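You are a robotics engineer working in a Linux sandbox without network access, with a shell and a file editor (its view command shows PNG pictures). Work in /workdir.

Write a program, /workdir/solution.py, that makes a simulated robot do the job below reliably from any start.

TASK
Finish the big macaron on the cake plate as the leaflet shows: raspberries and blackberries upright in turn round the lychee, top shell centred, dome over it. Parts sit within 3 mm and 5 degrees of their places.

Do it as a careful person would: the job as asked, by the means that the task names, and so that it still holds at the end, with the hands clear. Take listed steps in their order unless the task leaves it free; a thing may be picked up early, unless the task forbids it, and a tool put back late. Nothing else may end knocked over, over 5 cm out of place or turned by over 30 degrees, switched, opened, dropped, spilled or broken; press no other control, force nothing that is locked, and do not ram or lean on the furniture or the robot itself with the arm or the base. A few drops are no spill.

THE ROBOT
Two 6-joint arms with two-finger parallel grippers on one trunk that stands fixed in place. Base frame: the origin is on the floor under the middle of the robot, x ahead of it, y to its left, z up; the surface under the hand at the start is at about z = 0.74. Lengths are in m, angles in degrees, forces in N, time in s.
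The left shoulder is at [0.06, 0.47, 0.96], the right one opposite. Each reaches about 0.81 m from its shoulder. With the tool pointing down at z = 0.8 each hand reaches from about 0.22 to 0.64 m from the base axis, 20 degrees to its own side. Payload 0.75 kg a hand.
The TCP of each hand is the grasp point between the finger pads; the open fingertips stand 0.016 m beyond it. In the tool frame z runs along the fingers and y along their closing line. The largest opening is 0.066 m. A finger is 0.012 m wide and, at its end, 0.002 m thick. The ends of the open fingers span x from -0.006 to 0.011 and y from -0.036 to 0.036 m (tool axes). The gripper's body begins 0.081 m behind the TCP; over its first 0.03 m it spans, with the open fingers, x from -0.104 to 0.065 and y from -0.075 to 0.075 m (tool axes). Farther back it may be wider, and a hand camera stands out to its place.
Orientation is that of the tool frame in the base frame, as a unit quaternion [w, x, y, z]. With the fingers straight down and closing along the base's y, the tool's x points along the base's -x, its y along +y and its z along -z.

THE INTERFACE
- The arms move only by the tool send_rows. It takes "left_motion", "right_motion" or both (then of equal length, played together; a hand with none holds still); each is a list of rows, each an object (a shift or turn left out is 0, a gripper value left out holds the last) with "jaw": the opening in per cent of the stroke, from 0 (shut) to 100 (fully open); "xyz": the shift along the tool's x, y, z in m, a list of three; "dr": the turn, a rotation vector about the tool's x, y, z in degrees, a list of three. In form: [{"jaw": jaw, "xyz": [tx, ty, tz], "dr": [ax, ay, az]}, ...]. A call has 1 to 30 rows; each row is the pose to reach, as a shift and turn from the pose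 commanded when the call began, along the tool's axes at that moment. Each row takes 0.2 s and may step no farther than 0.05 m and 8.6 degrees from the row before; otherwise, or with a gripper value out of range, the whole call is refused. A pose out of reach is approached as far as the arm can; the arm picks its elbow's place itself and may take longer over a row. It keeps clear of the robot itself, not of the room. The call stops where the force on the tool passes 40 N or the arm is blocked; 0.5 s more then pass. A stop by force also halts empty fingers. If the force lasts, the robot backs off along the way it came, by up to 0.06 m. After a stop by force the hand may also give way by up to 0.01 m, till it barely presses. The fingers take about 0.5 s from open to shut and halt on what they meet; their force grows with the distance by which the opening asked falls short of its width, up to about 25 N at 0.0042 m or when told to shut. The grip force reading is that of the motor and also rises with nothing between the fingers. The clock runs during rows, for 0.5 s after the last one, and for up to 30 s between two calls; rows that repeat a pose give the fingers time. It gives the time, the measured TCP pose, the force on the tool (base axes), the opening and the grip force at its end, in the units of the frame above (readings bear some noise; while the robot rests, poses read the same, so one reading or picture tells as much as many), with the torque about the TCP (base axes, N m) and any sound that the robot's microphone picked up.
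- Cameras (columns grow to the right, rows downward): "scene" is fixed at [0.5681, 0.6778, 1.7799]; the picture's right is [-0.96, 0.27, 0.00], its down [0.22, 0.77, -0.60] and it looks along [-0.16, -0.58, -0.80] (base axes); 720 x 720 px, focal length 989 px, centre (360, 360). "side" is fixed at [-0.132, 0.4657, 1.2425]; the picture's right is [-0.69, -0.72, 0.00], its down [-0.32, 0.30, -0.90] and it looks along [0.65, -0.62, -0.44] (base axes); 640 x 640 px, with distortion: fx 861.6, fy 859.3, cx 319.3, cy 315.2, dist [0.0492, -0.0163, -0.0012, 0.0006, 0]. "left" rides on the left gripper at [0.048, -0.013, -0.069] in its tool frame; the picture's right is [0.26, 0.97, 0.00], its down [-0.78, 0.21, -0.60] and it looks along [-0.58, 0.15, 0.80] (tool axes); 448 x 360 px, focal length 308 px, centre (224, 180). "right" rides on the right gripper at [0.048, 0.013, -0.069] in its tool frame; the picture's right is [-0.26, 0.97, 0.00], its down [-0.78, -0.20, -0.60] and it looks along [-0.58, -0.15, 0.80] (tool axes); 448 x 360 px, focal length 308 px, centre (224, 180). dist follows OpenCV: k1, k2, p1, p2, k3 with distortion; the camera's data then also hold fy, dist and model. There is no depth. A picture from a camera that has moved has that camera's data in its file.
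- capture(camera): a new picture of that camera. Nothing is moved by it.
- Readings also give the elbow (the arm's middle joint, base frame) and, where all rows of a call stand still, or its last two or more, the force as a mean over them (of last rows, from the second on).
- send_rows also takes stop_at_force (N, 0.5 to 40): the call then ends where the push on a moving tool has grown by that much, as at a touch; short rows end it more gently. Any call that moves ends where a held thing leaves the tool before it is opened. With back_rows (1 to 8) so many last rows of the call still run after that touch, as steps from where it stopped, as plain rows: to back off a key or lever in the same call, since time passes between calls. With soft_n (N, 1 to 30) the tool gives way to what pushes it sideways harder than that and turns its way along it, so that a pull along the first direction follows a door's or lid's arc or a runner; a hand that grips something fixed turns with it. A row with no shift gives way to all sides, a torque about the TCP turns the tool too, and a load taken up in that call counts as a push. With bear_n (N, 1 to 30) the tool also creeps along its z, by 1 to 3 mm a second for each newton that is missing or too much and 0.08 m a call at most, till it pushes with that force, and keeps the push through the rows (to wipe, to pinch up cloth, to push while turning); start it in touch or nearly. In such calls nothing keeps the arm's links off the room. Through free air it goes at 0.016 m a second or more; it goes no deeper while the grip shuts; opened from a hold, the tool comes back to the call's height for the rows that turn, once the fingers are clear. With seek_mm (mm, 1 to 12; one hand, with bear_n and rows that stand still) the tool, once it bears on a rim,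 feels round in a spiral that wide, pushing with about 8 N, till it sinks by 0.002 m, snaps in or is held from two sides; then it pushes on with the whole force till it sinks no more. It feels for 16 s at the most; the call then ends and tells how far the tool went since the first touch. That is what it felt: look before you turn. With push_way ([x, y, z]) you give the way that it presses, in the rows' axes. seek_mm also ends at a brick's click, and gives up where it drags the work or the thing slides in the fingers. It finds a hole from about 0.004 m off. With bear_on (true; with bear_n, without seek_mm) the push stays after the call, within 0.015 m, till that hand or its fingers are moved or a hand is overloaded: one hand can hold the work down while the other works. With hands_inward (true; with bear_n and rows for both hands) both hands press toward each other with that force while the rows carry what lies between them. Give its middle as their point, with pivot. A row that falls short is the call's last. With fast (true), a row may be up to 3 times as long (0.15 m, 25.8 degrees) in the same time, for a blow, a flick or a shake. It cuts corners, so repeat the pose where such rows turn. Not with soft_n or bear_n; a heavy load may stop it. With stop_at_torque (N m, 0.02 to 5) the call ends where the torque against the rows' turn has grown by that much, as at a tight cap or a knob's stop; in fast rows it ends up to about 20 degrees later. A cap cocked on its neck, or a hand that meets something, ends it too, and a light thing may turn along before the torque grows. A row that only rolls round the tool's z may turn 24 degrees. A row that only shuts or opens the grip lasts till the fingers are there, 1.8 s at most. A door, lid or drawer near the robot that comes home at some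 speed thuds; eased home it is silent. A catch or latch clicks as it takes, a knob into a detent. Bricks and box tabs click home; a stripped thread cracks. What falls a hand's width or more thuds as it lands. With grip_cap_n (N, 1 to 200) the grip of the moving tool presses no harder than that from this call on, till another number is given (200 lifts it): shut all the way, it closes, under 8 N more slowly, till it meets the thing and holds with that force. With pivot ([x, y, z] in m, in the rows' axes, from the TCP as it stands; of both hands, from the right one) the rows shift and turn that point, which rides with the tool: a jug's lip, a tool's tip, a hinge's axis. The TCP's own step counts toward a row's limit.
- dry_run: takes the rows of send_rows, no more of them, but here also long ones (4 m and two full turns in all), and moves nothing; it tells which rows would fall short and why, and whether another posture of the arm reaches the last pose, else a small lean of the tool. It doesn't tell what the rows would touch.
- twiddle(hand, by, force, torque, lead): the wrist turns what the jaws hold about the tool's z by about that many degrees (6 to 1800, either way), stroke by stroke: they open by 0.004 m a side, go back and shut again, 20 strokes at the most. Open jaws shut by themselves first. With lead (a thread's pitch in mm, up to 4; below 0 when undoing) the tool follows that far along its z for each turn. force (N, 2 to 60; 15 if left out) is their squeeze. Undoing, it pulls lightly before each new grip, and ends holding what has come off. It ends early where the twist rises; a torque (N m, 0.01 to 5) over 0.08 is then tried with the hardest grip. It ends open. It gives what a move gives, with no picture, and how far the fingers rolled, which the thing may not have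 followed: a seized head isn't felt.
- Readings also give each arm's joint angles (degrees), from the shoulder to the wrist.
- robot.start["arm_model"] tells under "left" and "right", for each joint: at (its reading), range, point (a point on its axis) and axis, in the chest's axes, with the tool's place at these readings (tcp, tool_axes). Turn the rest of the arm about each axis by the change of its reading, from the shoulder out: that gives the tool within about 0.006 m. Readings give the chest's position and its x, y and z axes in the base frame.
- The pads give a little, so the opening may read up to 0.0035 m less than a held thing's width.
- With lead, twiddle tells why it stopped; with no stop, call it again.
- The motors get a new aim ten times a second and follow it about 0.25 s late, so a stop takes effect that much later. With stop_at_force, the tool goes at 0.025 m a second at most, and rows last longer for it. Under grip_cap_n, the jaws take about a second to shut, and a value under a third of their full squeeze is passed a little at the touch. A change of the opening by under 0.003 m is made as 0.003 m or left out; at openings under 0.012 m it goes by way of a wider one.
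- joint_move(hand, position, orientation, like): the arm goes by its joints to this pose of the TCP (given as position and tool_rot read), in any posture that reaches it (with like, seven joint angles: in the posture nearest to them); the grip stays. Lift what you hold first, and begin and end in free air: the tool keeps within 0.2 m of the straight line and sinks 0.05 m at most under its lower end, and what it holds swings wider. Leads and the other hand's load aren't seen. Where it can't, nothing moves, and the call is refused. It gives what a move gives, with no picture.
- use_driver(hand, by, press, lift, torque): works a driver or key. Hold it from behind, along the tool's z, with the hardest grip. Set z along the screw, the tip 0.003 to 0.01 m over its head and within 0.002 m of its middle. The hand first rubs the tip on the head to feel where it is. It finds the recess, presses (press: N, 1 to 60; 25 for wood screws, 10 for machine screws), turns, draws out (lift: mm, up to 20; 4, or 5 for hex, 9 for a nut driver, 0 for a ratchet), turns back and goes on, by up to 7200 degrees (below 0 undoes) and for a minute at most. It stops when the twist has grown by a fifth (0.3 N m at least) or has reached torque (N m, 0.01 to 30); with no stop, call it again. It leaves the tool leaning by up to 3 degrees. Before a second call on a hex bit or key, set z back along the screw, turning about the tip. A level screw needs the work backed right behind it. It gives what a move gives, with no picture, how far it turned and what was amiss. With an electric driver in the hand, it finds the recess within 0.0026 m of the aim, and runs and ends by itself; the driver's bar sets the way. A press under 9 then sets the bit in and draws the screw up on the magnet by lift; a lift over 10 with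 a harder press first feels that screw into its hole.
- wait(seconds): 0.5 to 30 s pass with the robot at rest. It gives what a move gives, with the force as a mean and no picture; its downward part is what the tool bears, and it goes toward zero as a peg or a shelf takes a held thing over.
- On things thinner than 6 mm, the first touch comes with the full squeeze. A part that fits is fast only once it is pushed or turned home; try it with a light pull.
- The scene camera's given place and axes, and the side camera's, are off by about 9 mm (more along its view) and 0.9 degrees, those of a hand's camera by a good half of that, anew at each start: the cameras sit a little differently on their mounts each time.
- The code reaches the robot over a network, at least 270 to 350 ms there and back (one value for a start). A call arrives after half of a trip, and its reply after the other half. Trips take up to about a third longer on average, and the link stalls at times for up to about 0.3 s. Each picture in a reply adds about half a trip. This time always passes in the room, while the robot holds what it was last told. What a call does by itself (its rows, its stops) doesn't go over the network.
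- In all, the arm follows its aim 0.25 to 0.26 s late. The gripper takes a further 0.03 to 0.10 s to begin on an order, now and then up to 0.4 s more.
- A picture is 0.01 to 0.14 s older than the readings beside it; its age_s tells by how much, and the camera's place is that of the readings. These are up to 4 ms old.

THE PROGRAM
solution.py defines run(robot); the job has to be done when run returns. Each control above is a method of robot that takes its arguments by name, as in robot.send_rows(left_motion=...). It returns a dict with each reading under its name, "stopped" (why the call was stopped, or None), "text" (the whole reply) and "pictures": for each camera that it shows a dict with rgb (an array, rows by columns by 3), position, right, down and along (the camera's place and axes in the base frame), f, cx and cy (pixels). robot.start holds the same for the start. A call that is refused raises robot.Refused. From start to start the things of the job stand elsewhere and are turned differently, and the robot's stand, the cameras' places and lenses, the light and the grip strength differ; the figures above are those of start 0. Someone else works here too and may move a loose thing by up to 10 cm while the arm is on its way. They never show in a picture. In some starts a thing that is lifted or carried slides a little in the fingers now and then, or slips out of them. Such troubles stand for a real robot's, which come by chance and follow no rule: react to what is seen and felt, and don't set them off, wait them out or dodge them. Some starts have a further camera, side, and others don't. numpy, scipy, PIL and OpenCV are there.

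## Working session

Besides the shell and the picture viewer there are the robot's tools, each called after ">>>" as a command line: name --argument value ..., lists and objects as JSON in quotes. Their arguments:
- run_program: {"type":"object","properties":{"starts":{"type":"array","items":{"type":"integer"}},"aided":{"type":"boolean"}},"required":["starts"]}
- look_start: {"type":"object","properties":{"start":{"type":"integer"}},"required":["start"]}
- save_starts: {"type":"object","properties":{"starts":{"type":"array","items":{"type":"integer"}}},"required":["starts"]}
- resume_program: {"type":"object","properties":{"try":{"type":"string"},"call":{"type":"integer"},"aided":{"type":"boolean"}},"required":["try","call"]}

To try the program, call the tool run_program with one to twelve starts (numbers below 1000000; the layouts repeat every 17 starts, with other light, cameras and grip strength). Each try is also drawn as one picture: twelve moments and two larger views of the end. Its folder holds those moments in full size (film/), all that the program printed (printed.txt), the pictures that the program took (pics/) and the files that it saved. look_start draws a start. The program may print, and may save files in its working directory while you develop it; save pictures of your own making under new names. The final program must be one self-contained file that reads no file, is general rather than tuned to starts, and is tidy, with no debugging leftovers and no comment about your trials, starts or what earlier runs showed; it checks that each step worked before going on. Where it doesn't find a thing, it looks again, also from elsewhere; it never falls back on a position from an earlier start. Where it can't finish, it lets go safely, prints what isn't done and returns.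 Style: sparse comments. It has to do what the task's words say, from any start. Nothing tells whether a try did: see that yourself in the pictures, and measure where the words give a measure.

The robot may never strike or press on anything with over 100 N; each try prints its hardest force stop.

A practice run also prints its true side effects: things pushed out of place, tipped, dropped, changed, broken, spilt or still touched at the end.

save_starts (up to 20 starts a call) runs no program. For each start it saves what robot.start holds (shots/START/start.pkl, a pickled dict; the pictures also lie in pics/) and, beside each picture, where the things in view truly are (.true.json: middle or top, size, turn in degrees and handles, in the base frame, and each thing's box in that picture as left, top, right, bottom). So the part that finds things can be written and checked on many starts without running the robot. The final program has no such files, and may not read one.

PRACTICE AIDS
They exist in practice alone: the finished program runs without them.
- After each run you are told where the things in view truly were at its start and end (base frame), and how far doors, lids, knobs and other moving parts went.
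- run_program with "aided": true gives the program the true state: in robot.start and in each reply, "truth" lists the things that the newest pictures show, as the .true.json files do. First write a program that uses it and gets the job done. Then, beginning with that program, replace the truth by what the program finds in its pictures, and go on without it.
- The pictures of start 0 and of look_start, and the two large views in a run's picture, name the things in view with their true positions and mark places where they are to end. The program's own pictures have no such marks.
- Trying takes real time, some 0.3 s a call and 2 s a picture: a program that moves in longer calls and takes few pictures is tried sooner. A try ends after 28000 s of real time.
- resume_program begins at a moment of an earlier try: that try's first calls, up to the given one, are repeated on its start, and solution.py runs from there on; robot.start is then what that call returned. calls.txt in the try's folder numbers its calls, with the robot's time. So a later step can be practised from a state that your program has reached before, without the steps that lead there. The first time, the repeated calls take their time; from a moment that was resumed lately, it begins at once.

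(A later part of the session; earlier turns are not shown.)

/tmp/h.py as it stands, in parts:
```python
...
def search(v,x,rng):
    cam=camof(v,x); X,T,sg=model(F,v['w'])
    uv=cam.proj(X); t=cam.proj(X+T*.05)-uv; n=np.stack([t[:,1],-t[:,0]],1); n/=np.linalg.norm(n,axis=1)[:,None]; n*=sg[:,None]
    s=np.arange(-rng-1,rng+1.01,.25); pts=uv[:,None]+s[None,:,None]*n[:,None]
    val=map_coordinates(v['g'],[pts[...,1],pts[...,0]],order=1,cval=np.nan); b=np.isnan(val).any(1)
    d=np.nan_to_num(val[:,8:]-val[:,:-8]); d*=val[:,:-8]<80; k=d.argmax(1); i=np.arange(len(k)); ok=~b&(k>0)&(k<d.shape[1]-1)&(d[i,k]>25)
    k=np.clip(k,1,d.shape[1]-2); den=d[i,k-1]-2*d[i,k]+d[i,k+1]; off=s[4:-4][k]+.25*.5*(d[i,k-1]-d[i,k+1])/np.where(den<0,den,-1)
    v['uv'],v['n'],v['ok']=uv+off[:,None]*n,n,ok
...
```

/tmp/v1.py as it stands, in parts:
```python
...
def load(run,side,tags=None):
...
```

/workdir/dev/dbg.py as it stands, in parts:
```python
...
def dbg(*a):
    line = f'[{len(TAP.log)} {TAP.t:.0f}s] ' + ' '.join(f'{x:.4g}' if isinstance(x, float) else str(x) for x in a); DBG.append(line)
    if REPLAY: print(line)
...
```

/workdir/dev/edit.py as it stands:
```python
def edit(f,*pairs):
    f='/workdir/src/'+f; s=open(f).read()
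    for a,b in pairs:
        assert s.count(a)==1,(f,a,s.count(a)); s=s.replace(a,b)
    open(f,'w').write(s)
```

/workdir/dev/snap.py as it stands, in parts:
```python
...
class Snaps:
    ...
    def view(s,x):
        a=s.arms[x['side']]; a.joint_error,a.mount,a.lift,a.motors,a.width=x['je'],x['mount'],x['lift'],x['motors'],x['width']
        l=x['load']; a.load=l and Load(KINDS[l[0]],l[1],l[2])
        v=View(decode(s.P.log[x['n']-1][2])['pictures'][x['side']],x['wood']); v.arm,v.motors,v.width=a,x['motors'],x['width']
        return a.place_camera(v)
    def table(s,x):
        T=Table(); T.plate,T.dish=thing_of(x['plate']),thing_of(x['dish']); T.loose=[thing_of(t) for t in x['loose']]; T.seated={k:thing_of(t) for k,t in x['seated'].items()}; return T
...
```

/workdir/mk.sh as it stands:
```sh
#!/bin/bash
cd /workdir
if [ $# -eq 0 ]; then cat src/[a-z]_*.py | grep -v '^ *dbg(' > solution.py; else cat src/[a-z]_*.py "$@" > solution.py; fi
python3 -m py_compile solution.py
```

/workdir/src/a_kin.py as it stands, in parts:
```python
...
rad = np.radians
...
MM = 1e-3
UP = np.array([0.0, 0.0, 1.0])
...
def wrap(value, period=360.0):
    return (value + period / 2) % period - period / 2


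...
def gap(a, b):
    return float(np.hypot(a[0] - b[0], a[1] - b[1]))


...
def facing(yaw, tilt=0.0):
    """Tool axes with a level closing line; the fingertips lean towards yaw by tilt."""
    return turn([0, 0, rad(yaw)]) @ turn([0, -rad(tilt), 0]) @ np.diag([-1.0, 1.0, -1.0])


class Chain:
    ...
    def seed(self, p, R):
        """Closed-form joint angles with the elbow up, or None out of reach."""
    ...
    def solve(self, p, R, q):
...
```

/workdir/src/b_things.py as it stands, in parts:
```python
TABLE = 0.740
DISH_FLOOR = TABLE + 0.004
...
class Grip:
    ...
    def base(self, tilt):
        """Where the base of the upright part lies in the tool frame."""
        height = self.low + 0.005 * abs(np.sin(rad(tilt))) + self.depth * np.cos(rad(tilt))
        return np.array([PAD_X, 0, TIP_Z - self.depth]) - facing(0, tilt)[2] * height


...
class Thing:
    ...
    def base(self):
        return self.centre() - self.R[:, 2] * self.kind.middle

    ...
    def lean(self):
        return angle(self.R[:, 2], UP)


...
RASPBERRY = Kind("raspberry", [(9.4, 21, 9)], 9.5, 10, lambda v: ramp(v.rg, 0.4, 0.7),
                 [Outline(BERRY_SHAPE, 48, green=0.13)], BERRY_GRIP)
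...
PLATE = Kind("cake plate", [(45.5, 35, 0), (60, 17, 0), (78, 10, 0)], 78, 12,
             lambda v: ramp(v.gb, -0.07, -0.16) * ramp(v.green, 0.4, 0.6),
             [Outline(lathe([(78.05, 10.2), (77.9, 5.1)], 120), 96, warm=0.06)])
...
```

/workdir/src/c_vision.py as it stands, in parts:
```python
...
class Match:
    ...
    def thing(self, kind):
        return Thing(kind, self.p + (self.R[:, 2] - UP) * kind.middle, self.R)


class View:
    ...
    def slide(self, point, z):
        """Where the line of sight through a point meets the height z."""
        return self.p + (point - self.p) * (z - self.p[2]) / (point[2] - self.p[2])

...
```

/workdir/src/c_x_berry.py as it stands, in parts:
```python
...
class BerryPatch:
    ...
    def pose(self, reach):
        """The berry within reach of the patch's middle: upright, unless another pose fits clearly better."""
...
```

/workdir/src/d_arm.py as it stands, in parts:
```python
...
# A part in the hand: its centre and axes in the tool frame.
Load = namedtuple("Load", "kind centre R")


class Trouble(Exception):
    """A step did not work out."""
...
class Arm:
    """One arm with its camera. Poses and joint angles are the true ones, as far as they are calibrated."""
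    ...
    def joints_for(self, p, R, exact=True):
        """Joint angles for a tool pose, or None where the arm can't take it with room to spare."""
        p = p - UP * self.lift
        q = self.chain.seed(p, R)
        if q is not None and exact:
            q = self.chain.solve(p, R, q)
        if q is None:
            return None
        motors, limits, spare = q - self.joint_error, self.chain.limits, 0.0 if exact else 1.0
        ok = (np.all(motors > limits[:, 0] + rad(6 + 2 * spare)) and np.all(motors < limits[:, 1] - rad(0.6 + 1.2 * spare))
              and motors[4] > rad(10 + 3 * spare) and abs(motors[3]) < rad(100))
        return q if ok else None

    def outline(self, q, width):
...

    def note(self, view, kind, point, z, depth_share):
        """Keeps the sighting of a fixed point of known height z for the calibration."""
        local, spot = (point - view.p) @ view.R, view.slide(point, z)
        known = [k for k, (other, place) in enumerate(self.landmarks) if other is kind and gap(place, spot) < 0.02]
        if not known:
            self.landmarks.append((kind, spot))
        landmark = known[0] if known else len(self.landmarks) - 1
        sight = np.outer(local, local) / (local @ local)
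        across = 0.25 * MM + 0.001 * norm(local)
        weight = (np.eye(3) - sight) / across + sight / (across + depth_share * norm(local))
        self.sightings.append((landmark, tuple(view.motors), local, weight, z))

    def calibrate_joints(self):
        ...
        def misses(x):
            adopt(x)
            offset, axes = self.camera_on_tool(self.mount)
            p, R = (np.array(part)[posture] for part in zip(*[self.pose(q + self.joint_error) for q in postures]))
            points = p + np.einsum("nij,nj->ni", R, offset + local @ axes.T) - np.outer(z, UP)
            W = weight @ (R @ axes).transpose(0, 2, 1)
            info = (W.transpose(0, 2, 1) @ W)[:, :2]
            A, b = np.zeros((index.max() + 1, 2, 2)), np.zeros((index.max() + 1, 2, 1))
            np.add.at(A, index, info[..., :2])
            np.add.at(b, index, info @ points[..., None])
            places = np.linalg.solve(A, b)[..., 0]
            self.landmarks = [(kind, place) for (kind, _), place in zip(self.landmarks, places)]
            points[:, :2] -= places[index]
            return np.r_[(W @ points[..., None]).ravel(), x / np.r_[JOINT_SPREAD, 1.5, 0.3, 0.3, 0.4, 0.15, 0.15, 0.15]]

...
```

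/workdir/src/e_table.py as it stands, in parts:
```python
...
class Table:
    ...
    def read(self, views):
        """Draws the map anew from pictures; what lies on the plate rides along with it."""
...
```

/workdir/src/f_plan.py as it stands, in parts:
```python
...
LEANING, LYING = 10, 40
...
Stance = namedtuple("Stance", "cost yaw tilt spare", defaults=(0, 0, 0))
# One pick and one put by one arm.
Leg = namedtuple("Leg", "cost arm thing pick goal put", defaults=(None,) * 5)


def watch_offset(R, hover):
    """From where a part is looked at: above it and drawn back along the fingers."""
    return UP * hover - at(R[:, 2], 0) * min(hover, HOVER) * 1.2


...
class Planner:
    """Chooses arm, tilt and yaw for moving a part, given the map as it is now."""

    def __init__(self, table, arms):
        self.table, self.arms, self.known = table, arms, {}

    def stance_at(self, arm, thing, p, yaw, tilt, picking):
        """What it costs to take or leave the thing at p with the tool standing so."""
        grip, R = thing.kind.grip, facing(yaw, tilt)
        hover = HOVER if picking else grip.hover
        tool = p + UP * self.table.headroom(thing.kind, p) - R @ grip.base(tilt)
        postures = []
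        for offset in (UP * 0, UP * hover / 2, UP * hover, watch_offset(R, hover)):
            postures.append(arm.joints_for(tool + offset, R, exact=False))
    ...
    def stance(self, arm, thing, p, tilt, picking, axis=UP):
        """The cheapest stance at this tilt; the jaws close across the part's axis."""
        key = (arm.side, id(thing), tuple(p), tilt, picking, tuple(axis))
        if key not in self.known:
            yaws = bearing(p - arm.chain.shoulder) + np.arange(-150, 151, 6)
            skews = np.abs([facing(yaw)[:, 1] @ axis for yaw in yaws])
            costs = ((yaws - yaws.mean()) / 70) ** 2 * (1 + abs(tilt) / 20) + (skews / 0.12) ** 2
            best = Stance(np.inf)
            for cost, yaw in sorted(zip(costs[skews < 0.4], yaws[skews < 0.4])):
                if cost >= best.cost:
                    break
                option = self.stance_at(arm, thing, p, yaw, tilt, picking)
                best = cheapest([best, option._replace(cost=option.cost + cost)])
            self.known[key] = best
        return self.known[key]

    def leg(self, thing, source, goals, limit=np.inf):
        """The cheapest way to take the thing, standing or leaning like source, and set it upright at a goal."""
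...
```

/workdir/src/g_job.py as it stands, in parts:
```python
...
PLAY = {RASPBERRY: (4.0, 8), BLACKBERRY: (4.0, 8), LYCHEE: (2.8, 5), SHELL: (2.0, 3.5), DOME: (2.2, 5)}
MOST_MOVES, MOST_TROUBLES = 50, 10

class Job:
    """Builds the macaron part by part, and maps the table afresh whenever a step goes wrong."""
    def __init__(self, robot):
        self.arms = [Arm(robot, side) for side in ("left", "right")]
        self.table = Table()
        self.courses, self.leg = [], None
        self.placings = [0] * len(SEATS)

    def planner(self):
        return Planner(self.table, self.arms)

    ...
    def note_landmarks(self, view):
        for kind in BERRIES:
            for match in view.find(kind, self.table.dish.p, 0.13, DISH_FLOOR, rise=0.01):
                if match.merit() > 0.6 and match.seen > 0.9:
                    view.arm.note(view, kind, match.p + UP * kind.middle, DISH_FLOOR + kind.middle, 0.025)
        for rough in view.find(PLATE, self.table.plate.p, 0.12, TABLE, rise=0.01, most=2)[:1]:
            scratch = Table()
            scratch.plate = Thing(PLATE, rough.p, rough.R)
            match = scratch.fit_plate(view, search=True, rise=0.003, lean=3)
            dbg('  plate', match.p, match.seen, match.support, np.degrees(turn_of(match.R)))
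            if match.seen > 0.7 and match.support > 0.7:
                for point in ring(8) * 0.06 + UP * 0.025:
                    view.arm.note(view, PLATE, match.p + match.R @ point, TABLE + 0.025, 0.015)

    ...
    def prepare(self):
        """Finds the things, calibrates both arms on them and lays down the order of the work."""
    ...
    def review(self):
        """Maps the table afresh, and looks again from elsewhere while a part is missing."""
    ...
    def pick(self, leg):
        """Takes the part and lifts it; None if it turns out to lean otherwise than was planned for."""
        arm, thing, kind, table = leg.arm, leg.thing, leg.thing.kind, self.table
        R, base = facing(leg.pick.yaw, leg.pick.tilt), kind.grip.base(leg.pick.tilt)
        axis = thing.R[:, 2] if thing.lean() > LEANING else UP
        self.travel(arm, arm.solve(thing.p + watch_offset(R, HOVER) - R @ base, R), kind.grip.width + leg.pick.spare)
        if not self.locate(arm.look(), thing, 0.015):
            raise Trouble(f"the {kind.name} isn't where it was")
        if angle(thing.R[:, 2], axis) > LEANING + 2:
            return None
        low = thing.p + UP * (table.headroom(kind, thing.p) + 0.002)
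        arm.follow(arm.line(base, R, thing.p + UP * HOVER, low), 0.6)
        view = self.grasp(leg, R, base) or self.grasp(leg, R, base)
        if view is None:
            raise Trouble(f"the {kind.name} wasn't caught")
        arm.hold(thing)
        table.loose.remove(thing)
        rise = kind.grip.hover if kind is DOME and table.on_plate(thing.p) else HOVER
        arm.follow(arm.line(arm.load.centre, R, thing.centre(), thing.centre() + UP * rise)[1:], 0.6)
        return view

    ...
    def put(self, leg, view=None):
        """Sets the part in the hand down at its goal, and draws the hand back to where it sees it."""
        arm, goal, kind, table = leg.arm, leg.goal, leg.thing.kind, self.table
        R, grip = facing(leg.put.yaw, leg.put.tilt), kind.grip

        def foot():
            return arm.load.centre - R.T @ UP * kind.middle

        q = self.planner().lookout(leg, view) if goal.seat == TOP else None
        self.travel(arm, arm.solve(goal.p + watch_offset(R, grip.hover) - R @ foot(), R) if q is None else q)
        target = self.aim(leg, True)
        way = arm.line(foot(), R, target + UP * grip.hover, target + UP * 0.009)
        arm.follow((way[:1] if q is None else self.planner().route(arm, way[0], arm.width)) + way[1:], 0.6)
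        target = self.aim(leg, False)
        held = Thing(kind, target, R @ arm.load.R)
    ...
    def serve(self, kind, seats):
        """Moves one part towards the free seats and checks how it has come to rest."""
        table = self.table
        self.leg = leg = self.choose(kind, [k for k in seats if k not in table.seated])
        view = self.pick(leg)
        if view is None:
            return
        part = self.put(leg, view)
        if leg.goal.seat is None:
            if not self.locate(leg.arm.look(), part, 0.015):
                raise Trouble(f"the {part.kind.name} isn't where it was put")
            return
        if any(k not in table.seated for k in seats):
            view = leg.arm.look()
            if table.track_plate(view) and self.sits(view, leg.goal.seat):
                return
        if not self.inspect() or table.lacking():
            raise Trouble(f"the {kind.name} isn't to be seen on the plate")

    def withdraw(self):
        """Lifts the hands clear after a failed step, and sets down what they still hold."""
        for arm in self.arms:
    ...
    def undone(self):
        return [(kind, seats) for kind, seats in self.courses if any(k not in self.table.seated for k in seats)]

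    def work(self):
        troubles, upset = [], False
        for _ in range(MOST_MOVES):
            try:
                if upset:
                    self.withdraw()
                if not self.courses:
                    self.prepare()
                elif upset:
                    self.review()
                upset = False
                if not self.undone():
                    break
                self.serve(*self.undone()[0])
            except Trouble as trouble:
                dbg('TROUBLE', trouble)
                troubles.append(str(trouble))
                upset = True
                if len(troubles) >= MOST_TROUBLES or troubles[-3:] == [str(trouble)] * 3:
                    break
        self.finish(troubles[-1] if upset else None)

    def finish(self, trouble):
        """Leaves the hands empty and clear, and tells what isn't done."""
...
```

```bash
cd /workdir; cat dev/moved.py; cat dev/push.py; python3 dev/moved.py 016; python3 - <<'E'
import pickle,numpy as np
d=pickle.load(open('runs/016_start40/log.pkl','rb'))
for i in range(26,33):
    n,kw,r=d['log'][i]
    print(i,n,[k for k in kw], r['right_position'], r['left_position'], r['right_contact_force'], r['right_elbow'], [(t['name'],t['centre'],t['yaw']) for t in r.get('truth',[]) if t['name']=='cake plate'])
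E
grep 'TROUBLE\|plan' runs/016_start40/dbg.txt | cut -c1-220; cat runs/016_start40/printed.txt | cut -c1-400
```

```text
exec(open('/workdir/dev/snap.py').read())
# things that jump while no hand is near them
for pre in sys.argv[1:]:
  for run in runs(pre):
    try: d=pickle.load(open(f'/workdir/runs/{run}/log.pkl','rb'))
    except Exception: continue
    last={}; tips=[]
    for n,(name,kw,r) in enumerate([('start',{},d['start'])]+d['log']):
        if not isinstance(r,dict): continue
        tips.append([r.get(s+'_position',[9,9,9]) for s in('left','right')])
        for t in r.get('truth') or []:
            if 'berry' in t['name']: continue
            k=t['name']
            if k in last:
                n0,t0,i0=last[k]; 
                near=min(norm(np.array(p)-t0['centre']) for ps in tips[i0:] for p in ps)
                if gap(t0['centre'],t['centre'])>.004 and near>{'cake dome':.075}.get(k,.03) or k in('cake plate','fruit dish','shell saucer') and (gap(t0['centre'],t['centre'])>.002):
                    print(run,n0,n,k,t0['centre'],'->',t['centre'],'yaw',t0['yaw'],t['yaw'],'d %.0f'%(1e3*gap(t0['centre'],t['centre'])))
            last[k]=(n,t,len(tips)-1)
exec(open('/workdir/dev/snap.py').read())
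for pre in sys.argv[1:]:
  for run in runs(pre):
    d=pickle.load(open(f'/workdir/runs/{run}/log.pkl','rb')); last={}; tags={x['n']:x for x in d['snaps']}
    for n,(name,kw,r) in enumerate(d['log'],1):
        if not isinstance(r,dict): continue
        for t in r.get('truth') or []:
            if t['name'] in('cake plate','fruit dish','shell saucer','leaflet'):
                s=(t['centre'][:2],t['yaw'])
                if t['name'] in last and last[t['name']][1]!=s:
                    nx=min((m for m in tags if m>=n),default=None); x=tags.get(nx)
                    print(run,last[t['name']][0],n,t['name'],last[t['name']][1],s,name,[('jaw' in v[0],len(v)) for k,v in kw.items() if 'motion' in k],x and (x['tag'],x['load'] and x['load'][0]))
                last[t['name']]=(n,s)
016_start23 408 409 rose topped shell [0.495, -0.079, 0.861] -> [0.552, -0.095, 0.82] yaw 128.0 129.0 d 59
016_start25 322 323 rose topped shell [0.406, -0.143, 0.829] -> [0.469, -0.161, 0.819] yaw -106.0 -105.0 d 66
016_start31 253 254 rose topped shell [0.413, -0.051, 0.831] -> [0.415, 0.039, 0.818] yaw -163.0 -162.0 d 90
016_start32 329 330 rose topped shell [0.488, -0.124, 0.827] -> [0.548, -0.145, 0.82] yaw -127.0 -127.0 d 64
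016_start33 319 320 rose topped shell [0.434, -0.059, 0.828] -> [0.494, -0.072, 0.817] yaw -20.0 -20.0 d 61
016_start37 320 321 rose topped shell [0.254, -0.195, 0.857] -> [0.245, -0.102, 0.818] yaw 176.0 177.0 d 93
016_start40 29 30 cake plate [0.554, -0.093, 0.757] -> [0.496, -0.077, 0.757] yaw 128.0 134.0 d 60
016_start42 302 303 rose topped shell [0.407, -0.144, 0.827] -> [0.467, -0.16, 0.819] yaw -106.0 -106.0 d 62
[70 186s] plan 4.017 left raspberry [0.456  0.1184 0.744 ] 0 pick [  0.921 -23.572  22.      0.018] put [  1.421 -52.067  22.      0.007] seat 3 [ 0.4684 -0.0545  0.7695]
[91 233s] plan 6.175 left raspberry [0.5136 0.2164 0.744 ] 0 pick [ 1.409  6.816 30.     0.018] put [  1.652 -48.965  30.      0.007] seat 1 [ 0.5158 -0.0543  0.7702]
[107 266s] plan 6.712 left raspberry [0.4595 0.1692 0.744 ] 0 pick [ 1.561 -0.945 34.     0.018] put [  1.15  -54.207  34.      0.007] seat 5 [ 0.4697 -0.0988  0.7699]
[126 308s] plan 9.204 left raspberry [0.4629 0.2199 0.744 ] 0 pick [  1.477 -61.795  42.      0.018] put [  1.623 -51.333  42.      0.007] seat 7 [ 0.5153 -0.0995  0.7703]
[130 321s] TROUBLE the left arm can't reach [0.458 0.228 0.766]
[154 388s] plan 9.168 left raspberry [0.4629 0.2196 0.744 ] 0 pick [  1.477 -61.824  42.      0.018] put [  1.587 -51.539  42.      0.007] seat 7 [ 0.5128 -0.1006  0.7697]
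[160 411s] TROUBLE the left arm can't reach [0.457 0.228 0.766]
[184 479s] plan 9.181 left raspberry [0.4628 0.2199 0.744 ] 0 pick [  1.477 -61.8    42.      0.018] put [  1.601 -51.53   42.      0.007] seat 7 [ 0.513  -0.1007  0.7697]
[190 502s] TROUBLE the left arm can't reach [0.458 0.228 0.766]
[214 569s] plan 9.183 left raspberry [0.463  0.2197 0.744 ] 0 pick [  1.477 -61.812  42.      0.018] put [  1.602 -51.559  42.      0.007] seat 7 [ 0.5128 -0.101   0.7695]
[220 593s] TROUBLE the left arm can't reach [0.457 0.228 0.766]
[244 660s] plan 9.193 left raspberry [0.4632 0.2198 0.744 ] 0 pick [  1.477 -61.796  42.      0.018] put [  1.612 -51.548  42.      0.007] seat 7 [ 0.513  -0.101   0.7698]
[250 682s] TROUBLE the left arm can't reach [0.458 0.228 0.766]
[274 748s] plan 9.177 left raspberry [0.4633 0.2195 0.744 ] 0 pick [  1.477 -61.817  42.      0.018] put [  1.596 -51.567  42.      0.007] seat 7 [ 0.5126 -0.101   0.7698]
[280 772s] TROUBLE the left arm can't reach [0.457 0.228 0.766]
[304 839s] plan 9.17 left raspberry [0.4631 0.2197 0.744 ] 0 pick [  1.477 -61.808  42.      0.018] put [  1.59  -51.574  42.      0.007] seat 7 [ 0.5125 -0.1009  0.7695]
[310 862s] TROUBLE the left arm can't reach [0.458 0.228 0.766]
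[334 929s] plan 9.18 left raspberry [0.463  0.2199 0.744 ] 0 pick [  1.477 -61.785  42.      0.018] put [  1.599 -51.52   42.      0.007] seat 7 [ 0.5131 -0.1006  0.7696]
[340 952s] TROUBLE the left arm can't reach [0.457 0.228 0.766]
[364 1019s] plan 9.18 left raspberry [0.4631 0.2199 0.744 ] 0 pick [  1.477 -61.781  42.      0.018] put [  1.599 -51.553  42.      0.007] seat 7 [ 0.5128 -0.1009  0.7697]
[370 1042s] TROUBLE the left arm can't reach [0.457 0.229 0.766]
[394 1109s] plan 9.183 left raspberry [0.4632 0.2197 0.744 ] 0 pick [  1.477 -61.802  42.      0.018] put [  1.602 -51.527  42.      0.007] seat 7 [ 0.5131 -0.1007  0.7696]
[400 1132s] TROUBLE the left arm can't reach [0.458 0.228 0.766]
Not done: raspberry, blackberry, lychee, top shell, dome (the left arm can't reach [0.458 0.228 0.766]).
[130 321s] TROUBLE the left arm can't reach [0.458 0.228 0.766]|[160 411s] TROUBLE the left arm can't reach [0.457 0.228 0.766]|[190 502s] TROUBLE the left arm can't reach [0.458 0.228 0.766]|[220 593s] TROUBLE the left arm can't reach [0.457 0.228 0.766]|[250 682s] TROUBLE the left arm can't reach [0.458 0.228 0.766]|[280 772s] TROUBLE the left arm can't reach [0.457 0.228 0.766]|[310 862s] TROUB
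calls 403 pics 152 time 1143.5Traceback (most recent call last):
  File "<stdin>", line 5, in <module>
KeyError: 'right_position'
```

```bash
cd /workdir; python3 - <<'E'
import pickle,numpy as np
d=pickle.load(open('runs/016_start40/log.pkl','rb'))
for i in range(25,33):
    n,kw,r=d['log'][i]
    print(i+1,n,[k for k in kw], r.get('right_position'), r.get('right_contact_force'), r.get('right_elbow'), [(t['name'],t['centre'],t['yaw']) for t in r.get('truth',[]) if t['name']=='cake plate'])
E
sed -n '/^\[126 /,/^\[130 /p' runs/016_start40/dbg.txt | cut -c1-200; cat dev/snap.py
```

```text
26 send_rows ['right_motion'] [0.5329, -0.1495, 0.8863] [-0.1, 0.0, -0.6] [0.2819, -0.3169, 1.105] [('cake plate', [0.554, -0.093, 0.757], 128.0)]
27 capture ['camera'] None None None [('cake plate', [0.554, -0.093, 0.757], 128.0)]
28 send_rows ['right_motion'] [0.4925, -0.0816, 0.8807] [-0.1, 0.0, -0.5] [0.262, -0.282, 1.0931] [('cake plate', [0.554, -0.093, 0.757], 128.0)]
29 capture ['camera'] None None None [('cake plate', [0.554, -0.093, 0.757], 128.0)]
30 send_rows ['right_motion'] [0.4824, -0.1216, 0.8264] [-1.9, -0.6, 0.2] [0.2261, -0.329, 1.175] [('cake plate', [0.496, -0.077, 0.757], 134.0)]
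31 capture ['camera'] None None None [('cake plate', [0.496, -0.077, 0.757], 134.0)]
32 send_rows ['right_motion'] [0.5285, -0.0969, 0.8457] [-3.9, -3.6, 0.1] [0.285, -0.2838, 1.053] [('cake plate', [0.496, -0.077, 0.757], 134.0)]
33 capture ['camera'] None None None [('cake plate', [0.496, -0.077, 0.757], 134.0)]
[126 308s]  plate [-0.0473  0.1256 -0.1263] 0.147 0.5312 0.7908
[126 308s]  outline raspberry None 0 0 0 None
[126 308s]  pattern raspberry [-0.5504  0.1551  0.3647] 0.0006624 0.9984 0.58261263 0.9989
[126 308s]   sits 5 raspberry 0.4446 0.0006624
[126 308s] plan 9.204 left raspberry [0.4629 0.2199 0.744 ] 0 pick [  1.477 -61.795  42.      0.018] put [  1.623 -51.333  42.      0.007] seat 7 [ 0.5153 -0.0995  0.7703]
[128 317s]  outline raspberry [-2.192   2.9653 -0.1185] -0.1947 1 0.9167 0.9896
[128 317s]  pattern raspberry [-2.5451  2.7885  0.4238] 1.439e-05 0.9886 0.46595007 0.9951
[130 321s]  outline raspberry [-0.0015 -0.44   -0.1928] -0.2324 1 0.8958 0.9221
exec(open('/workdir/dev/off.py').read())
KINDS={k.name:k for k in (RASPBERRY,BLACKBERRY,LYCHEE,SHELL,DOME,PLATE,DISH)}
def thing_of(s): return s and Thing(KINDS[s[0]],s[1].copy(),s[2].copy())
class Snaps:
    def __init__(s,run):
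        s.run=run; s.P=Play(run); s.snaps=s.P.d['snaps']; s.arms={k:Arm(s.P,k) for k in('left','right')}; s.by={x['n']:x for x in s.snaps}
    def rgb(s,x): return cv2.imdecode(s.P.log[x['n']-1][2]['pictures'][x['side']]['rgb'],1)
    def view(s,x):
        a=s.arms[x['side']]; a.joint_error,a.mount,a.lift,a.motors,a.width=x['je'],x['mount'],x['lift'],x['motors'],x['width']
        l=x['load']; a.load=l and Load(KINDS[l[0]],l[1],l[2])
        v=View(decode(s.P.log[x['n']-1][2])['pictures'][x['side']],x['wood']); v.arm,v.motors,v.width=a,x['motors'],x['width']
        return a.place_camera(v)
    def table(s,x):
        T=Table(); T.plate,T.dish=thing_of(x['plate']),thing_of(x['dish']); T.loose=[thing_of(t) for t in x['loose']]; T.seated={k:thing_of(t) for k,t in x['seated'].items()}; return T
    def truth(s,x):
        for n in range(x['n'],0,-1):
            r=s.P.log[n-1][2]
            if isinstance(r,dict) and r.get('truth'): return r['truth']
def runs(prefix): return sorted([p.split('/')[-1] for p in glob.glob(f'/workdir/runs/{prefix}_start*')],key=lambda r:int(r.split('start')[1]))
def sheet(ims,cols,path='/tmp/a.png'):
    ims=list(ims); ims+=[ims[0]*0]*(-len(ims)%cols)
    cv2.imwrite(path,np.vstack([np.hstack(ims[i:i+cols]) for i in range(0,len(ims),cols)])[:,:,::-1])
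def label(im,t):
    im=np.ascontiguousarray(im); cv2.putText(im,t,(3,12),0,.42,(0,255,0),1); return im
```

```bash
cd /workdir; cat dev/off.py; cat > /tmp/t.py <<'E'
exec(open('/workdir/dev/snap.py').read())
S=Snaps('016_start40'); x=S.by[130]; v=S.view(x); a=v.arm
print(np.degrees(a.chain.limits).T, np.degrees(a.joint_error))
R=facing(-61.8,42); base=RASPBERRY.grip.base(42)
for p in ([.4629,.2199,.744],[.4607,.2229,.744]):
  for off in (UP*0,UP*.028,watch_offset(R,.028)):
    t=np.array(p)+off-R@base; q=a.chain.seed(t,R); qq=a.chain.solve(t,R,q)
    print(t,np.degrees(q-a.joint_error),np.degrees(qq-a.joint_error))
E
python3 /tmp/t.py
```

```text
import pickle,time,json,glob,sys
for f in sorted(glob.glob('/workdir/src/[a-z]_*.py')): exec(compile(open(f).read(),f,'exec'))
np.set_printoptions(precision=4,suppress=True,linewidth=200)
def dbg(*a): print(*[f'{x:.4g}' if isinstance(x,float) else x for x in a])
def decode(r):
    r=dict(r)
    if r.get('pictures'): r['pictures']={k:dict(p,rgb=cv2.imdecode(p['rgb'],1)) for k,p in r['pictures'].items()}
    return r
class Play:
    class Refused(Exception): pass
    def __init__(s,run):
        s.d=pickle.load(open(f'/workdir/runs/{run}/log.pkl','rb')); s.start=s.d['start']; s.log=s.d['log']; s.i=0
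    def capture(s,camera): return decode(s.log[s.i][2])
    def views(s,arms):
        out=[]
        for s.i,(name,kw,r) in enumerate(s.log):
            for k,a in arms.items():
                if isinstance(r,dict) and k+'_tool_rot' in r: a.read(r)
            if name=='capture' and kw['camera'] in arms:
                a=arms[kw['camera']]; out.append(a.look()); out[-1].i=s.i
        return out
    def truth(s,i=None):
        T={}
        for r in [s.start]+[l[2] for l in s.log[:i]]:
            if isinstance(r,dict):
                for t in r.get('truth') or []: T[t['name'],tuple(t['centre'])]=t
        return list(T.values())
[[-175. -104.    2. -175. -105. -175.]
 [ 175.   70.  178.  175.  126.  175.]] [-0.3634 -0.0201  0.2103  0.7538  1.2761  0.1885]
[0.4597 0.2258 0.7668] [  20.9329   33.3842  117.5052   99.6339   25.3799 -134.9108] [  20.9446   33.3766  117.4905   99.5205   25.336  -134.791 ]
[0.4597 0.2258 0.7948] [  20.9329   28.6871  118.0662   91.3513   24.9289 -125.6657] [  20.9456   28.6805  118.0514   91.225    24.8928 -125.5336]
[0.4491 0.2456 0.7948] [  18.4576   26.9457  121.9161   93.262    26.3524 -130.1623] [  18.4707   26.9381  121.9015   93.1473   26.3127 -130.0407]
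[0.4575 0.2288 0.7668] [  20.6058   33.092   118.2315  100.1351   25.6144 -135.7937] [  20.6175   33.0842  118.2168  100.0239   25.5699 -135.6758]
[0.4575 0.2288 0.7948] [  20.6058   28.356   118.7948   91.8652   25.1226 -126.5455] [  20.6184   28.3493  118.7799   91.7407   25.0858 -126.415 ]
[0.4469 0.2486 0.7948] [  18.0922   26.6356  122.6065   93.6435   26.5666 -130.9479] [  18.1054   26.6279  122.5919   93.5305   26.5264 -130.8279]
```

```bash
cd /workdir; python3 - <<'E'
import glob,re,numpy as np
for f in sorted(glob.glob('runs/01[456]_*/dbg.txt')):
    kind=None
    for l in open(f):
        if ' plan ' in l: kind=l.split()[5]
        if 'in hand' in l:
            v=np.array(re.search(r'in hand \[(.*?)\]',l).group(1).split(),float)
            if np.abs(v).max()>1.5: print(f[5:16],kind,l.strip())
E
grep -h TROUBLE runs/01[456]_*/dbg.txt | sed 's/^\[[^]]*\] //' | sed 's/\[.*//' | sort | uniq -c
```

```text
015_start23 lychee [361 882s]  in hand [ 0.  0. -3.] 0.7917 0.05263 0.0258
015_start28 blackberry [218 515s]  in hand [ 0.0049 -0.0978 -2.3223] 0.7292 0.9714 0.0178
016_start37 raspberry [118 274s]  in hand [-0.437  -0.2643 -4.3688] 0.8125 0.8462 0.0175
      3 TROUBLE no lychee can be brought to the plate
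     10 TROUBLE the left arm can't reach 
      1 TROUBLE the lychee isn't where it was
      1 TROUBLE the lychee isn't where it was put
      4 TROUBLE the raspberry isn't where it was
      3 TROUBLE the resting place is taken
      1 TROUBLE unseated 2
      1 TROUBLE unseated 9
```

```bash
cd /workdir; python3 - <<'E'
import sys; sys.path.insert(0,'dev')
from edit import edit
edit('d_arm.py',
 ('''        motors, limits, spare = q - self.joint_error, self.chain.limits, 0.0 if exact else 1.0
        ok = (np.all(motors > limits[:, 0] + rad(6 + 2 * spare)) and np.all(motors < limits[:, 1] - rad(0.6 + 1.2 * spare))
              and motors[4] > rad(10 + 3 * spare) and abs(motors[3]) < rad(100))
        return q if ok else None
''','''        motors, (low, high), spare = np.degrees(q - self.joint_error), np.degrees(self.chain.limits).T, not exact
        ok = (np.all(motors > low + 4 + 4 * spare) and np.all(motors < high - 0.6 - 1.2 * spare)
              and motors[4] > 9 + 4 * spare and abs(motors[3]) < 112 - 14 * spare)
        return q if ok else None
'''),
 ('''        """Joint angles for a tool pose, or None where the arm can't take it with room to spare."""''',
  '''        """Joint angles for a tool pose, or None out of range; rough ones, for planning, leave more to spare."""'''),
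 ('''    def note(self, view, kind, point, z, depth_share):
        """Keeps the sighting of a fixed point of known height z for the calibration."""
        local, spot = (point - view.p) @ view.R, view.slide(point, z)
        known = [k for k, (other, place) in enumerate(self.landmarks) if other is kind and gap(place, spot) < 0.02]
        if not known:
            self.landmarks.append((kind, spot))
''','''    def note(self, view, kind, p, spoke, z, depth_share):
        """Keeps for the calibration the sighting of a point of known height z, at spoke from a thing's base p."""
        local, spot = (p + spoke - view.p) @ view.R, view.slide(p + spoke, z)
        known = [k for k, mark in enumerate(self.landmarks)
                 if mark.kind is kind and max(gap(mark.p, spot), gap(mark.spoke, spoke)) < 0.02]
        if not known:
            self.landmarks.append(Landmark(kind, spot, spoke))
'''),
 ('''[(kind, place) for (kind, _), place in zip(self.landmarks, places)]''','''[mark._replace(p=place) for mark, place in zip(self.landmarks, places)]'''),
 ('''Load = namedtuple("Load", "kind centre R")
''','''Load = namedtuple("Load", "kind centre R")
Landmark = namedtuple("Landmark", "kind p spoke")
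'''))
edit('f_plan.py',
 ('''    """Chooses arm, tilt and yaw for moving a part, given the map as it is now."""

    def __init__(self, table, arms):
        self.table, self.arms, self.known = table, arms, {}
''','''    """Chooses arm, tilt and yaw for moving a part, given the map as it is now and the attempts that failed."""

    def __init__(self, table, arms, failures):
        self.table, self.arms, self.failures, self.known = table, arms, failures, {}
'''),
 ('''            best = Stance(np.inf)
            for cost, yaw in sorted(''','''            for failure in self.failures:
                if failure.arm is arm and gap(failure.p, p) < 0.015 and abs(failure.stance.tilt - tilt) < 3:
                    costs += 2 * (np.abs(wrap(yaws - failure.stance.yaw)) < 15)
            best = Stance(np.inf)
            for cost, yaw in sorted('''),
 ('''Leg = namedtuple("Leg", "cost arm thing pick goal put", defaults=(None,) * 5)
''','''Leg = namedtuple("Leg", "cost arm thing pick goal put", defaults=(None,) * 5)
Attempt = namedtuple("Attempt", "arm p stance")
'''))
edit('g_job.py',
 ('''MOST_MOVES, MOST_TROUBLES = 50, 10''','''MOST_MOVES, MOST_TROUBLES = 60, 6'''),
 ('''        self.courses, self.leg = [], None
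''','''        self.courses, self.failures = [], []
        self.leg = self.attempt = None
'''),
 ('''Planner(self.table, self.arms)''','''Planner(self.table, self.arms, self.failures)'''),
 ('''view.arm.note(view, kind, match.p + UP * kind.middle, DISH_FLOOR''','''view.arm.note(view, kind, match.p, UP * kind.middle, DISH_FLOOR'''),
 ('''view.arm.note(view, PLATE, match.p + match.R @ point, TABLE''','''view.arm.note(view, PLATE, match.p, match.R @ point, TABLE'''),
 ('''        axis = thing.R[:, 2] if thing.lean() > LEANING else UP
''','''        axis = thing.R[:, 2] if thing.lean() > LEANING else UP
        self.attempt = Attempt(arm, thing.p, leg.pick)
'''),
 ('''        R, grip = facing(leg.put.yaw, leg.put.tilt), kind.grip

''','''        R, grip = facing(leg.put.yaw, leg.put.tilt), kind.grip
        self.attempt = Attempt(arm, goal.p, leg.put)

'''),
 ('''            raise Trouble(f"the {kind.name} isn't to be seen on the plate")
''','''            raise Trouble(f"the {kind.name} isn't to be seen on the plate")
        if leg.goal.seat not in table.seated:
            self.failures.append(self.attempt)
'''),
 ('''        troubles, upset = [], False
        for _ in range(MOST_MOVES):
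            try:
                if upset:
                    self.withdraw()
                if not self.courses:
                    self.prepare()
                elif upset:
                    self.review()
                upset = False
                if not self.undone():
                    break
                self.serve(*self.undone()[0])
            except Trouble as trouble:
                dbg('TROUBLE', trouble)
                troubles.append(str(trouble))
                upset = True
                if len(troubles) >= MOST_TROUBLES or troubles[-3:] == [str(trouble)] * 3:
                    break
        self.finish(troubles[-1] if upset else None)
''','''        """Goes on till the job is done, or till several steps in a row have failed with no part gained."""
        trouble, troubles, record = None, 0, 0
        for _ in range(MOST_MOVES):
            self.attempt = None
            try:
                if trouble:
                    self.withdraw()
                if not self.courses:
                    self.prepare()
                elif trouble:
                    self.review()
                trouble = None
                if not self.undone():
                    break
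                self.serve(*self.undone()[0])
            except Trouble as error:
                dbg('TROUBLE', error)
                trouble, troubles = str(error), troubles + 1
                self.failures += [self.attempt] if self.attempt else []
                if troubles >= MOST_TROUBLES:
                    break
            if len(self.table.seated) > record:
                record, troubles = len(self.table.seated), 0
        self.finish(trouble)
'''))
E
grep -n 'Planner(' dev/*.py | head; cat dev/x4.py; ./mk.sh dev/dbg.py
```

```text
RNG = np.random.default_rng(5)
OFF = [None]
_bring = Arm.bring
def bring(self, point, target, R, across, height):
    if self.load and target[2] > .76:
        a = RNG.uniform(0, 2 * np.pi); m = RNG.uniform(2.3, 4.5) * MM
        target = target + m * np.array([np.cos(a), np.sin(a), 0]) + UP * 0.002
    _bring(self, point, target, R, across, height)
Arm.bring = bring
def work(self):
    global RNG
    RNG = np.random.default_rng(int(abs(self.robot.start['truth'][0]['centre'][1]) * 1e3))
    table = self.table
    self.prepare()
    arm = min(self.arms, key=lambda arm: gap(arm.chain.shoulder, table.plate.p))
    self.inspect_plate(arm)
    self.serve(RASPBERRY, range(0, 8, 2))
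    self.serve(BLACKBERRY, range(1, 8, 2))
    self.serve(LYCHEE, [CENTRE])
    for aside, tilt, d in ((0, 0, .16), (40, 0, .16), (-40, 0, .16), (0, -15, .16), (0, -25, .16), (0, -15, .2)):
        self.look_at(arm, table.plate.p + UP * 0.035, aside, tilt, d)
Job.work = work
```

```bash
cd /workdir; cat > dev/x5.py <<'E'

# ---- development only: lets parts fall or sets them down off their seats
import sys as _sys
EVENTS = {}; CARRY = [0]; RNG = None
_hold = Job.pick
def pick(self, leg):
    global RNG
    if RNG is None:
        RNG = np.random.default_rng(int(abs(TAP.start['right_position'][1]) * 1e4) + SEED)
        EVENTS.update(scenario(RNG)); dbg('EVENTS', EVENTS)
    CARRY[0] += 1
    return _hold(self, leg)
Job.pick = pick
_send = Arm.send
def send(self, aims, width=None, **options):
    names = []; f = _sys._getframe(1)
    while f: names.append(f.f_code.co_name); f = f.f_back
    e = EVENTS.get(CARRY[0]) or self.load and EVENTS.get(self.load.kind.name)
    if self.load and e and (e[0] == 'lift' and 'pick' in names or e[0] == 'carry' and 'travel' in names and 'put' in names and not self.parked and self is JOB.leg.arm):
        EVENTS.pop(CARRY[0], None) or EVENTS.pop(self.load.kind.name)
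        n = max(1, int(len(aims) * e[1])); _send(self, aims[:n], width)
        w = self.width; _send(self, [self.aim] * 2, w + 0.008); _send(self, [self.aim] * 2, 0)
        dbg('TROUBLE forced drop', self.load.kind.name, self.pose()[0])
        raise Trouble('dropped')
    _send(self, aims, width, **options)
Arm.send = send
_bring = Arm.bring
def bring(self, point, target, R, across, height):
    e = EVENTS.get(CARRY[0]) or self.load and EVENTS.get(self.load.kind.name)
    if self.load and e and e[0] == 'off' and JOB.leg.goal.seat is not None:
        EVENTS.pop(CARRY[0], None) or EVENTS.pop(self.load.kind.name)
        a = RNG.uniform(0, 2 * np.pi)
        target = target + e[1] * MM * np.array([np.cos(a), np.sin(a), 0]) + UP * 0.003
        dbg('TROUBLE forced offset', self.load.kind.name, e[1])
    _bring(self, point, target, R, across, height)
Arm.bring = bring
SEED = 1
def scenario(r):
    a, b = r.choice(np.arange(1, 9), 2, replace=False)
    return {int(a): [('lift', r.uniform(.3, .9)), ('carry', r.uniform(.1, .7))][int(r.random() < .6)], int(b): ('off', r.uniform(3.5, 5))}
E
./mk.sh dev/dbg.py dev/x5.py
```

```text
(no output)
```

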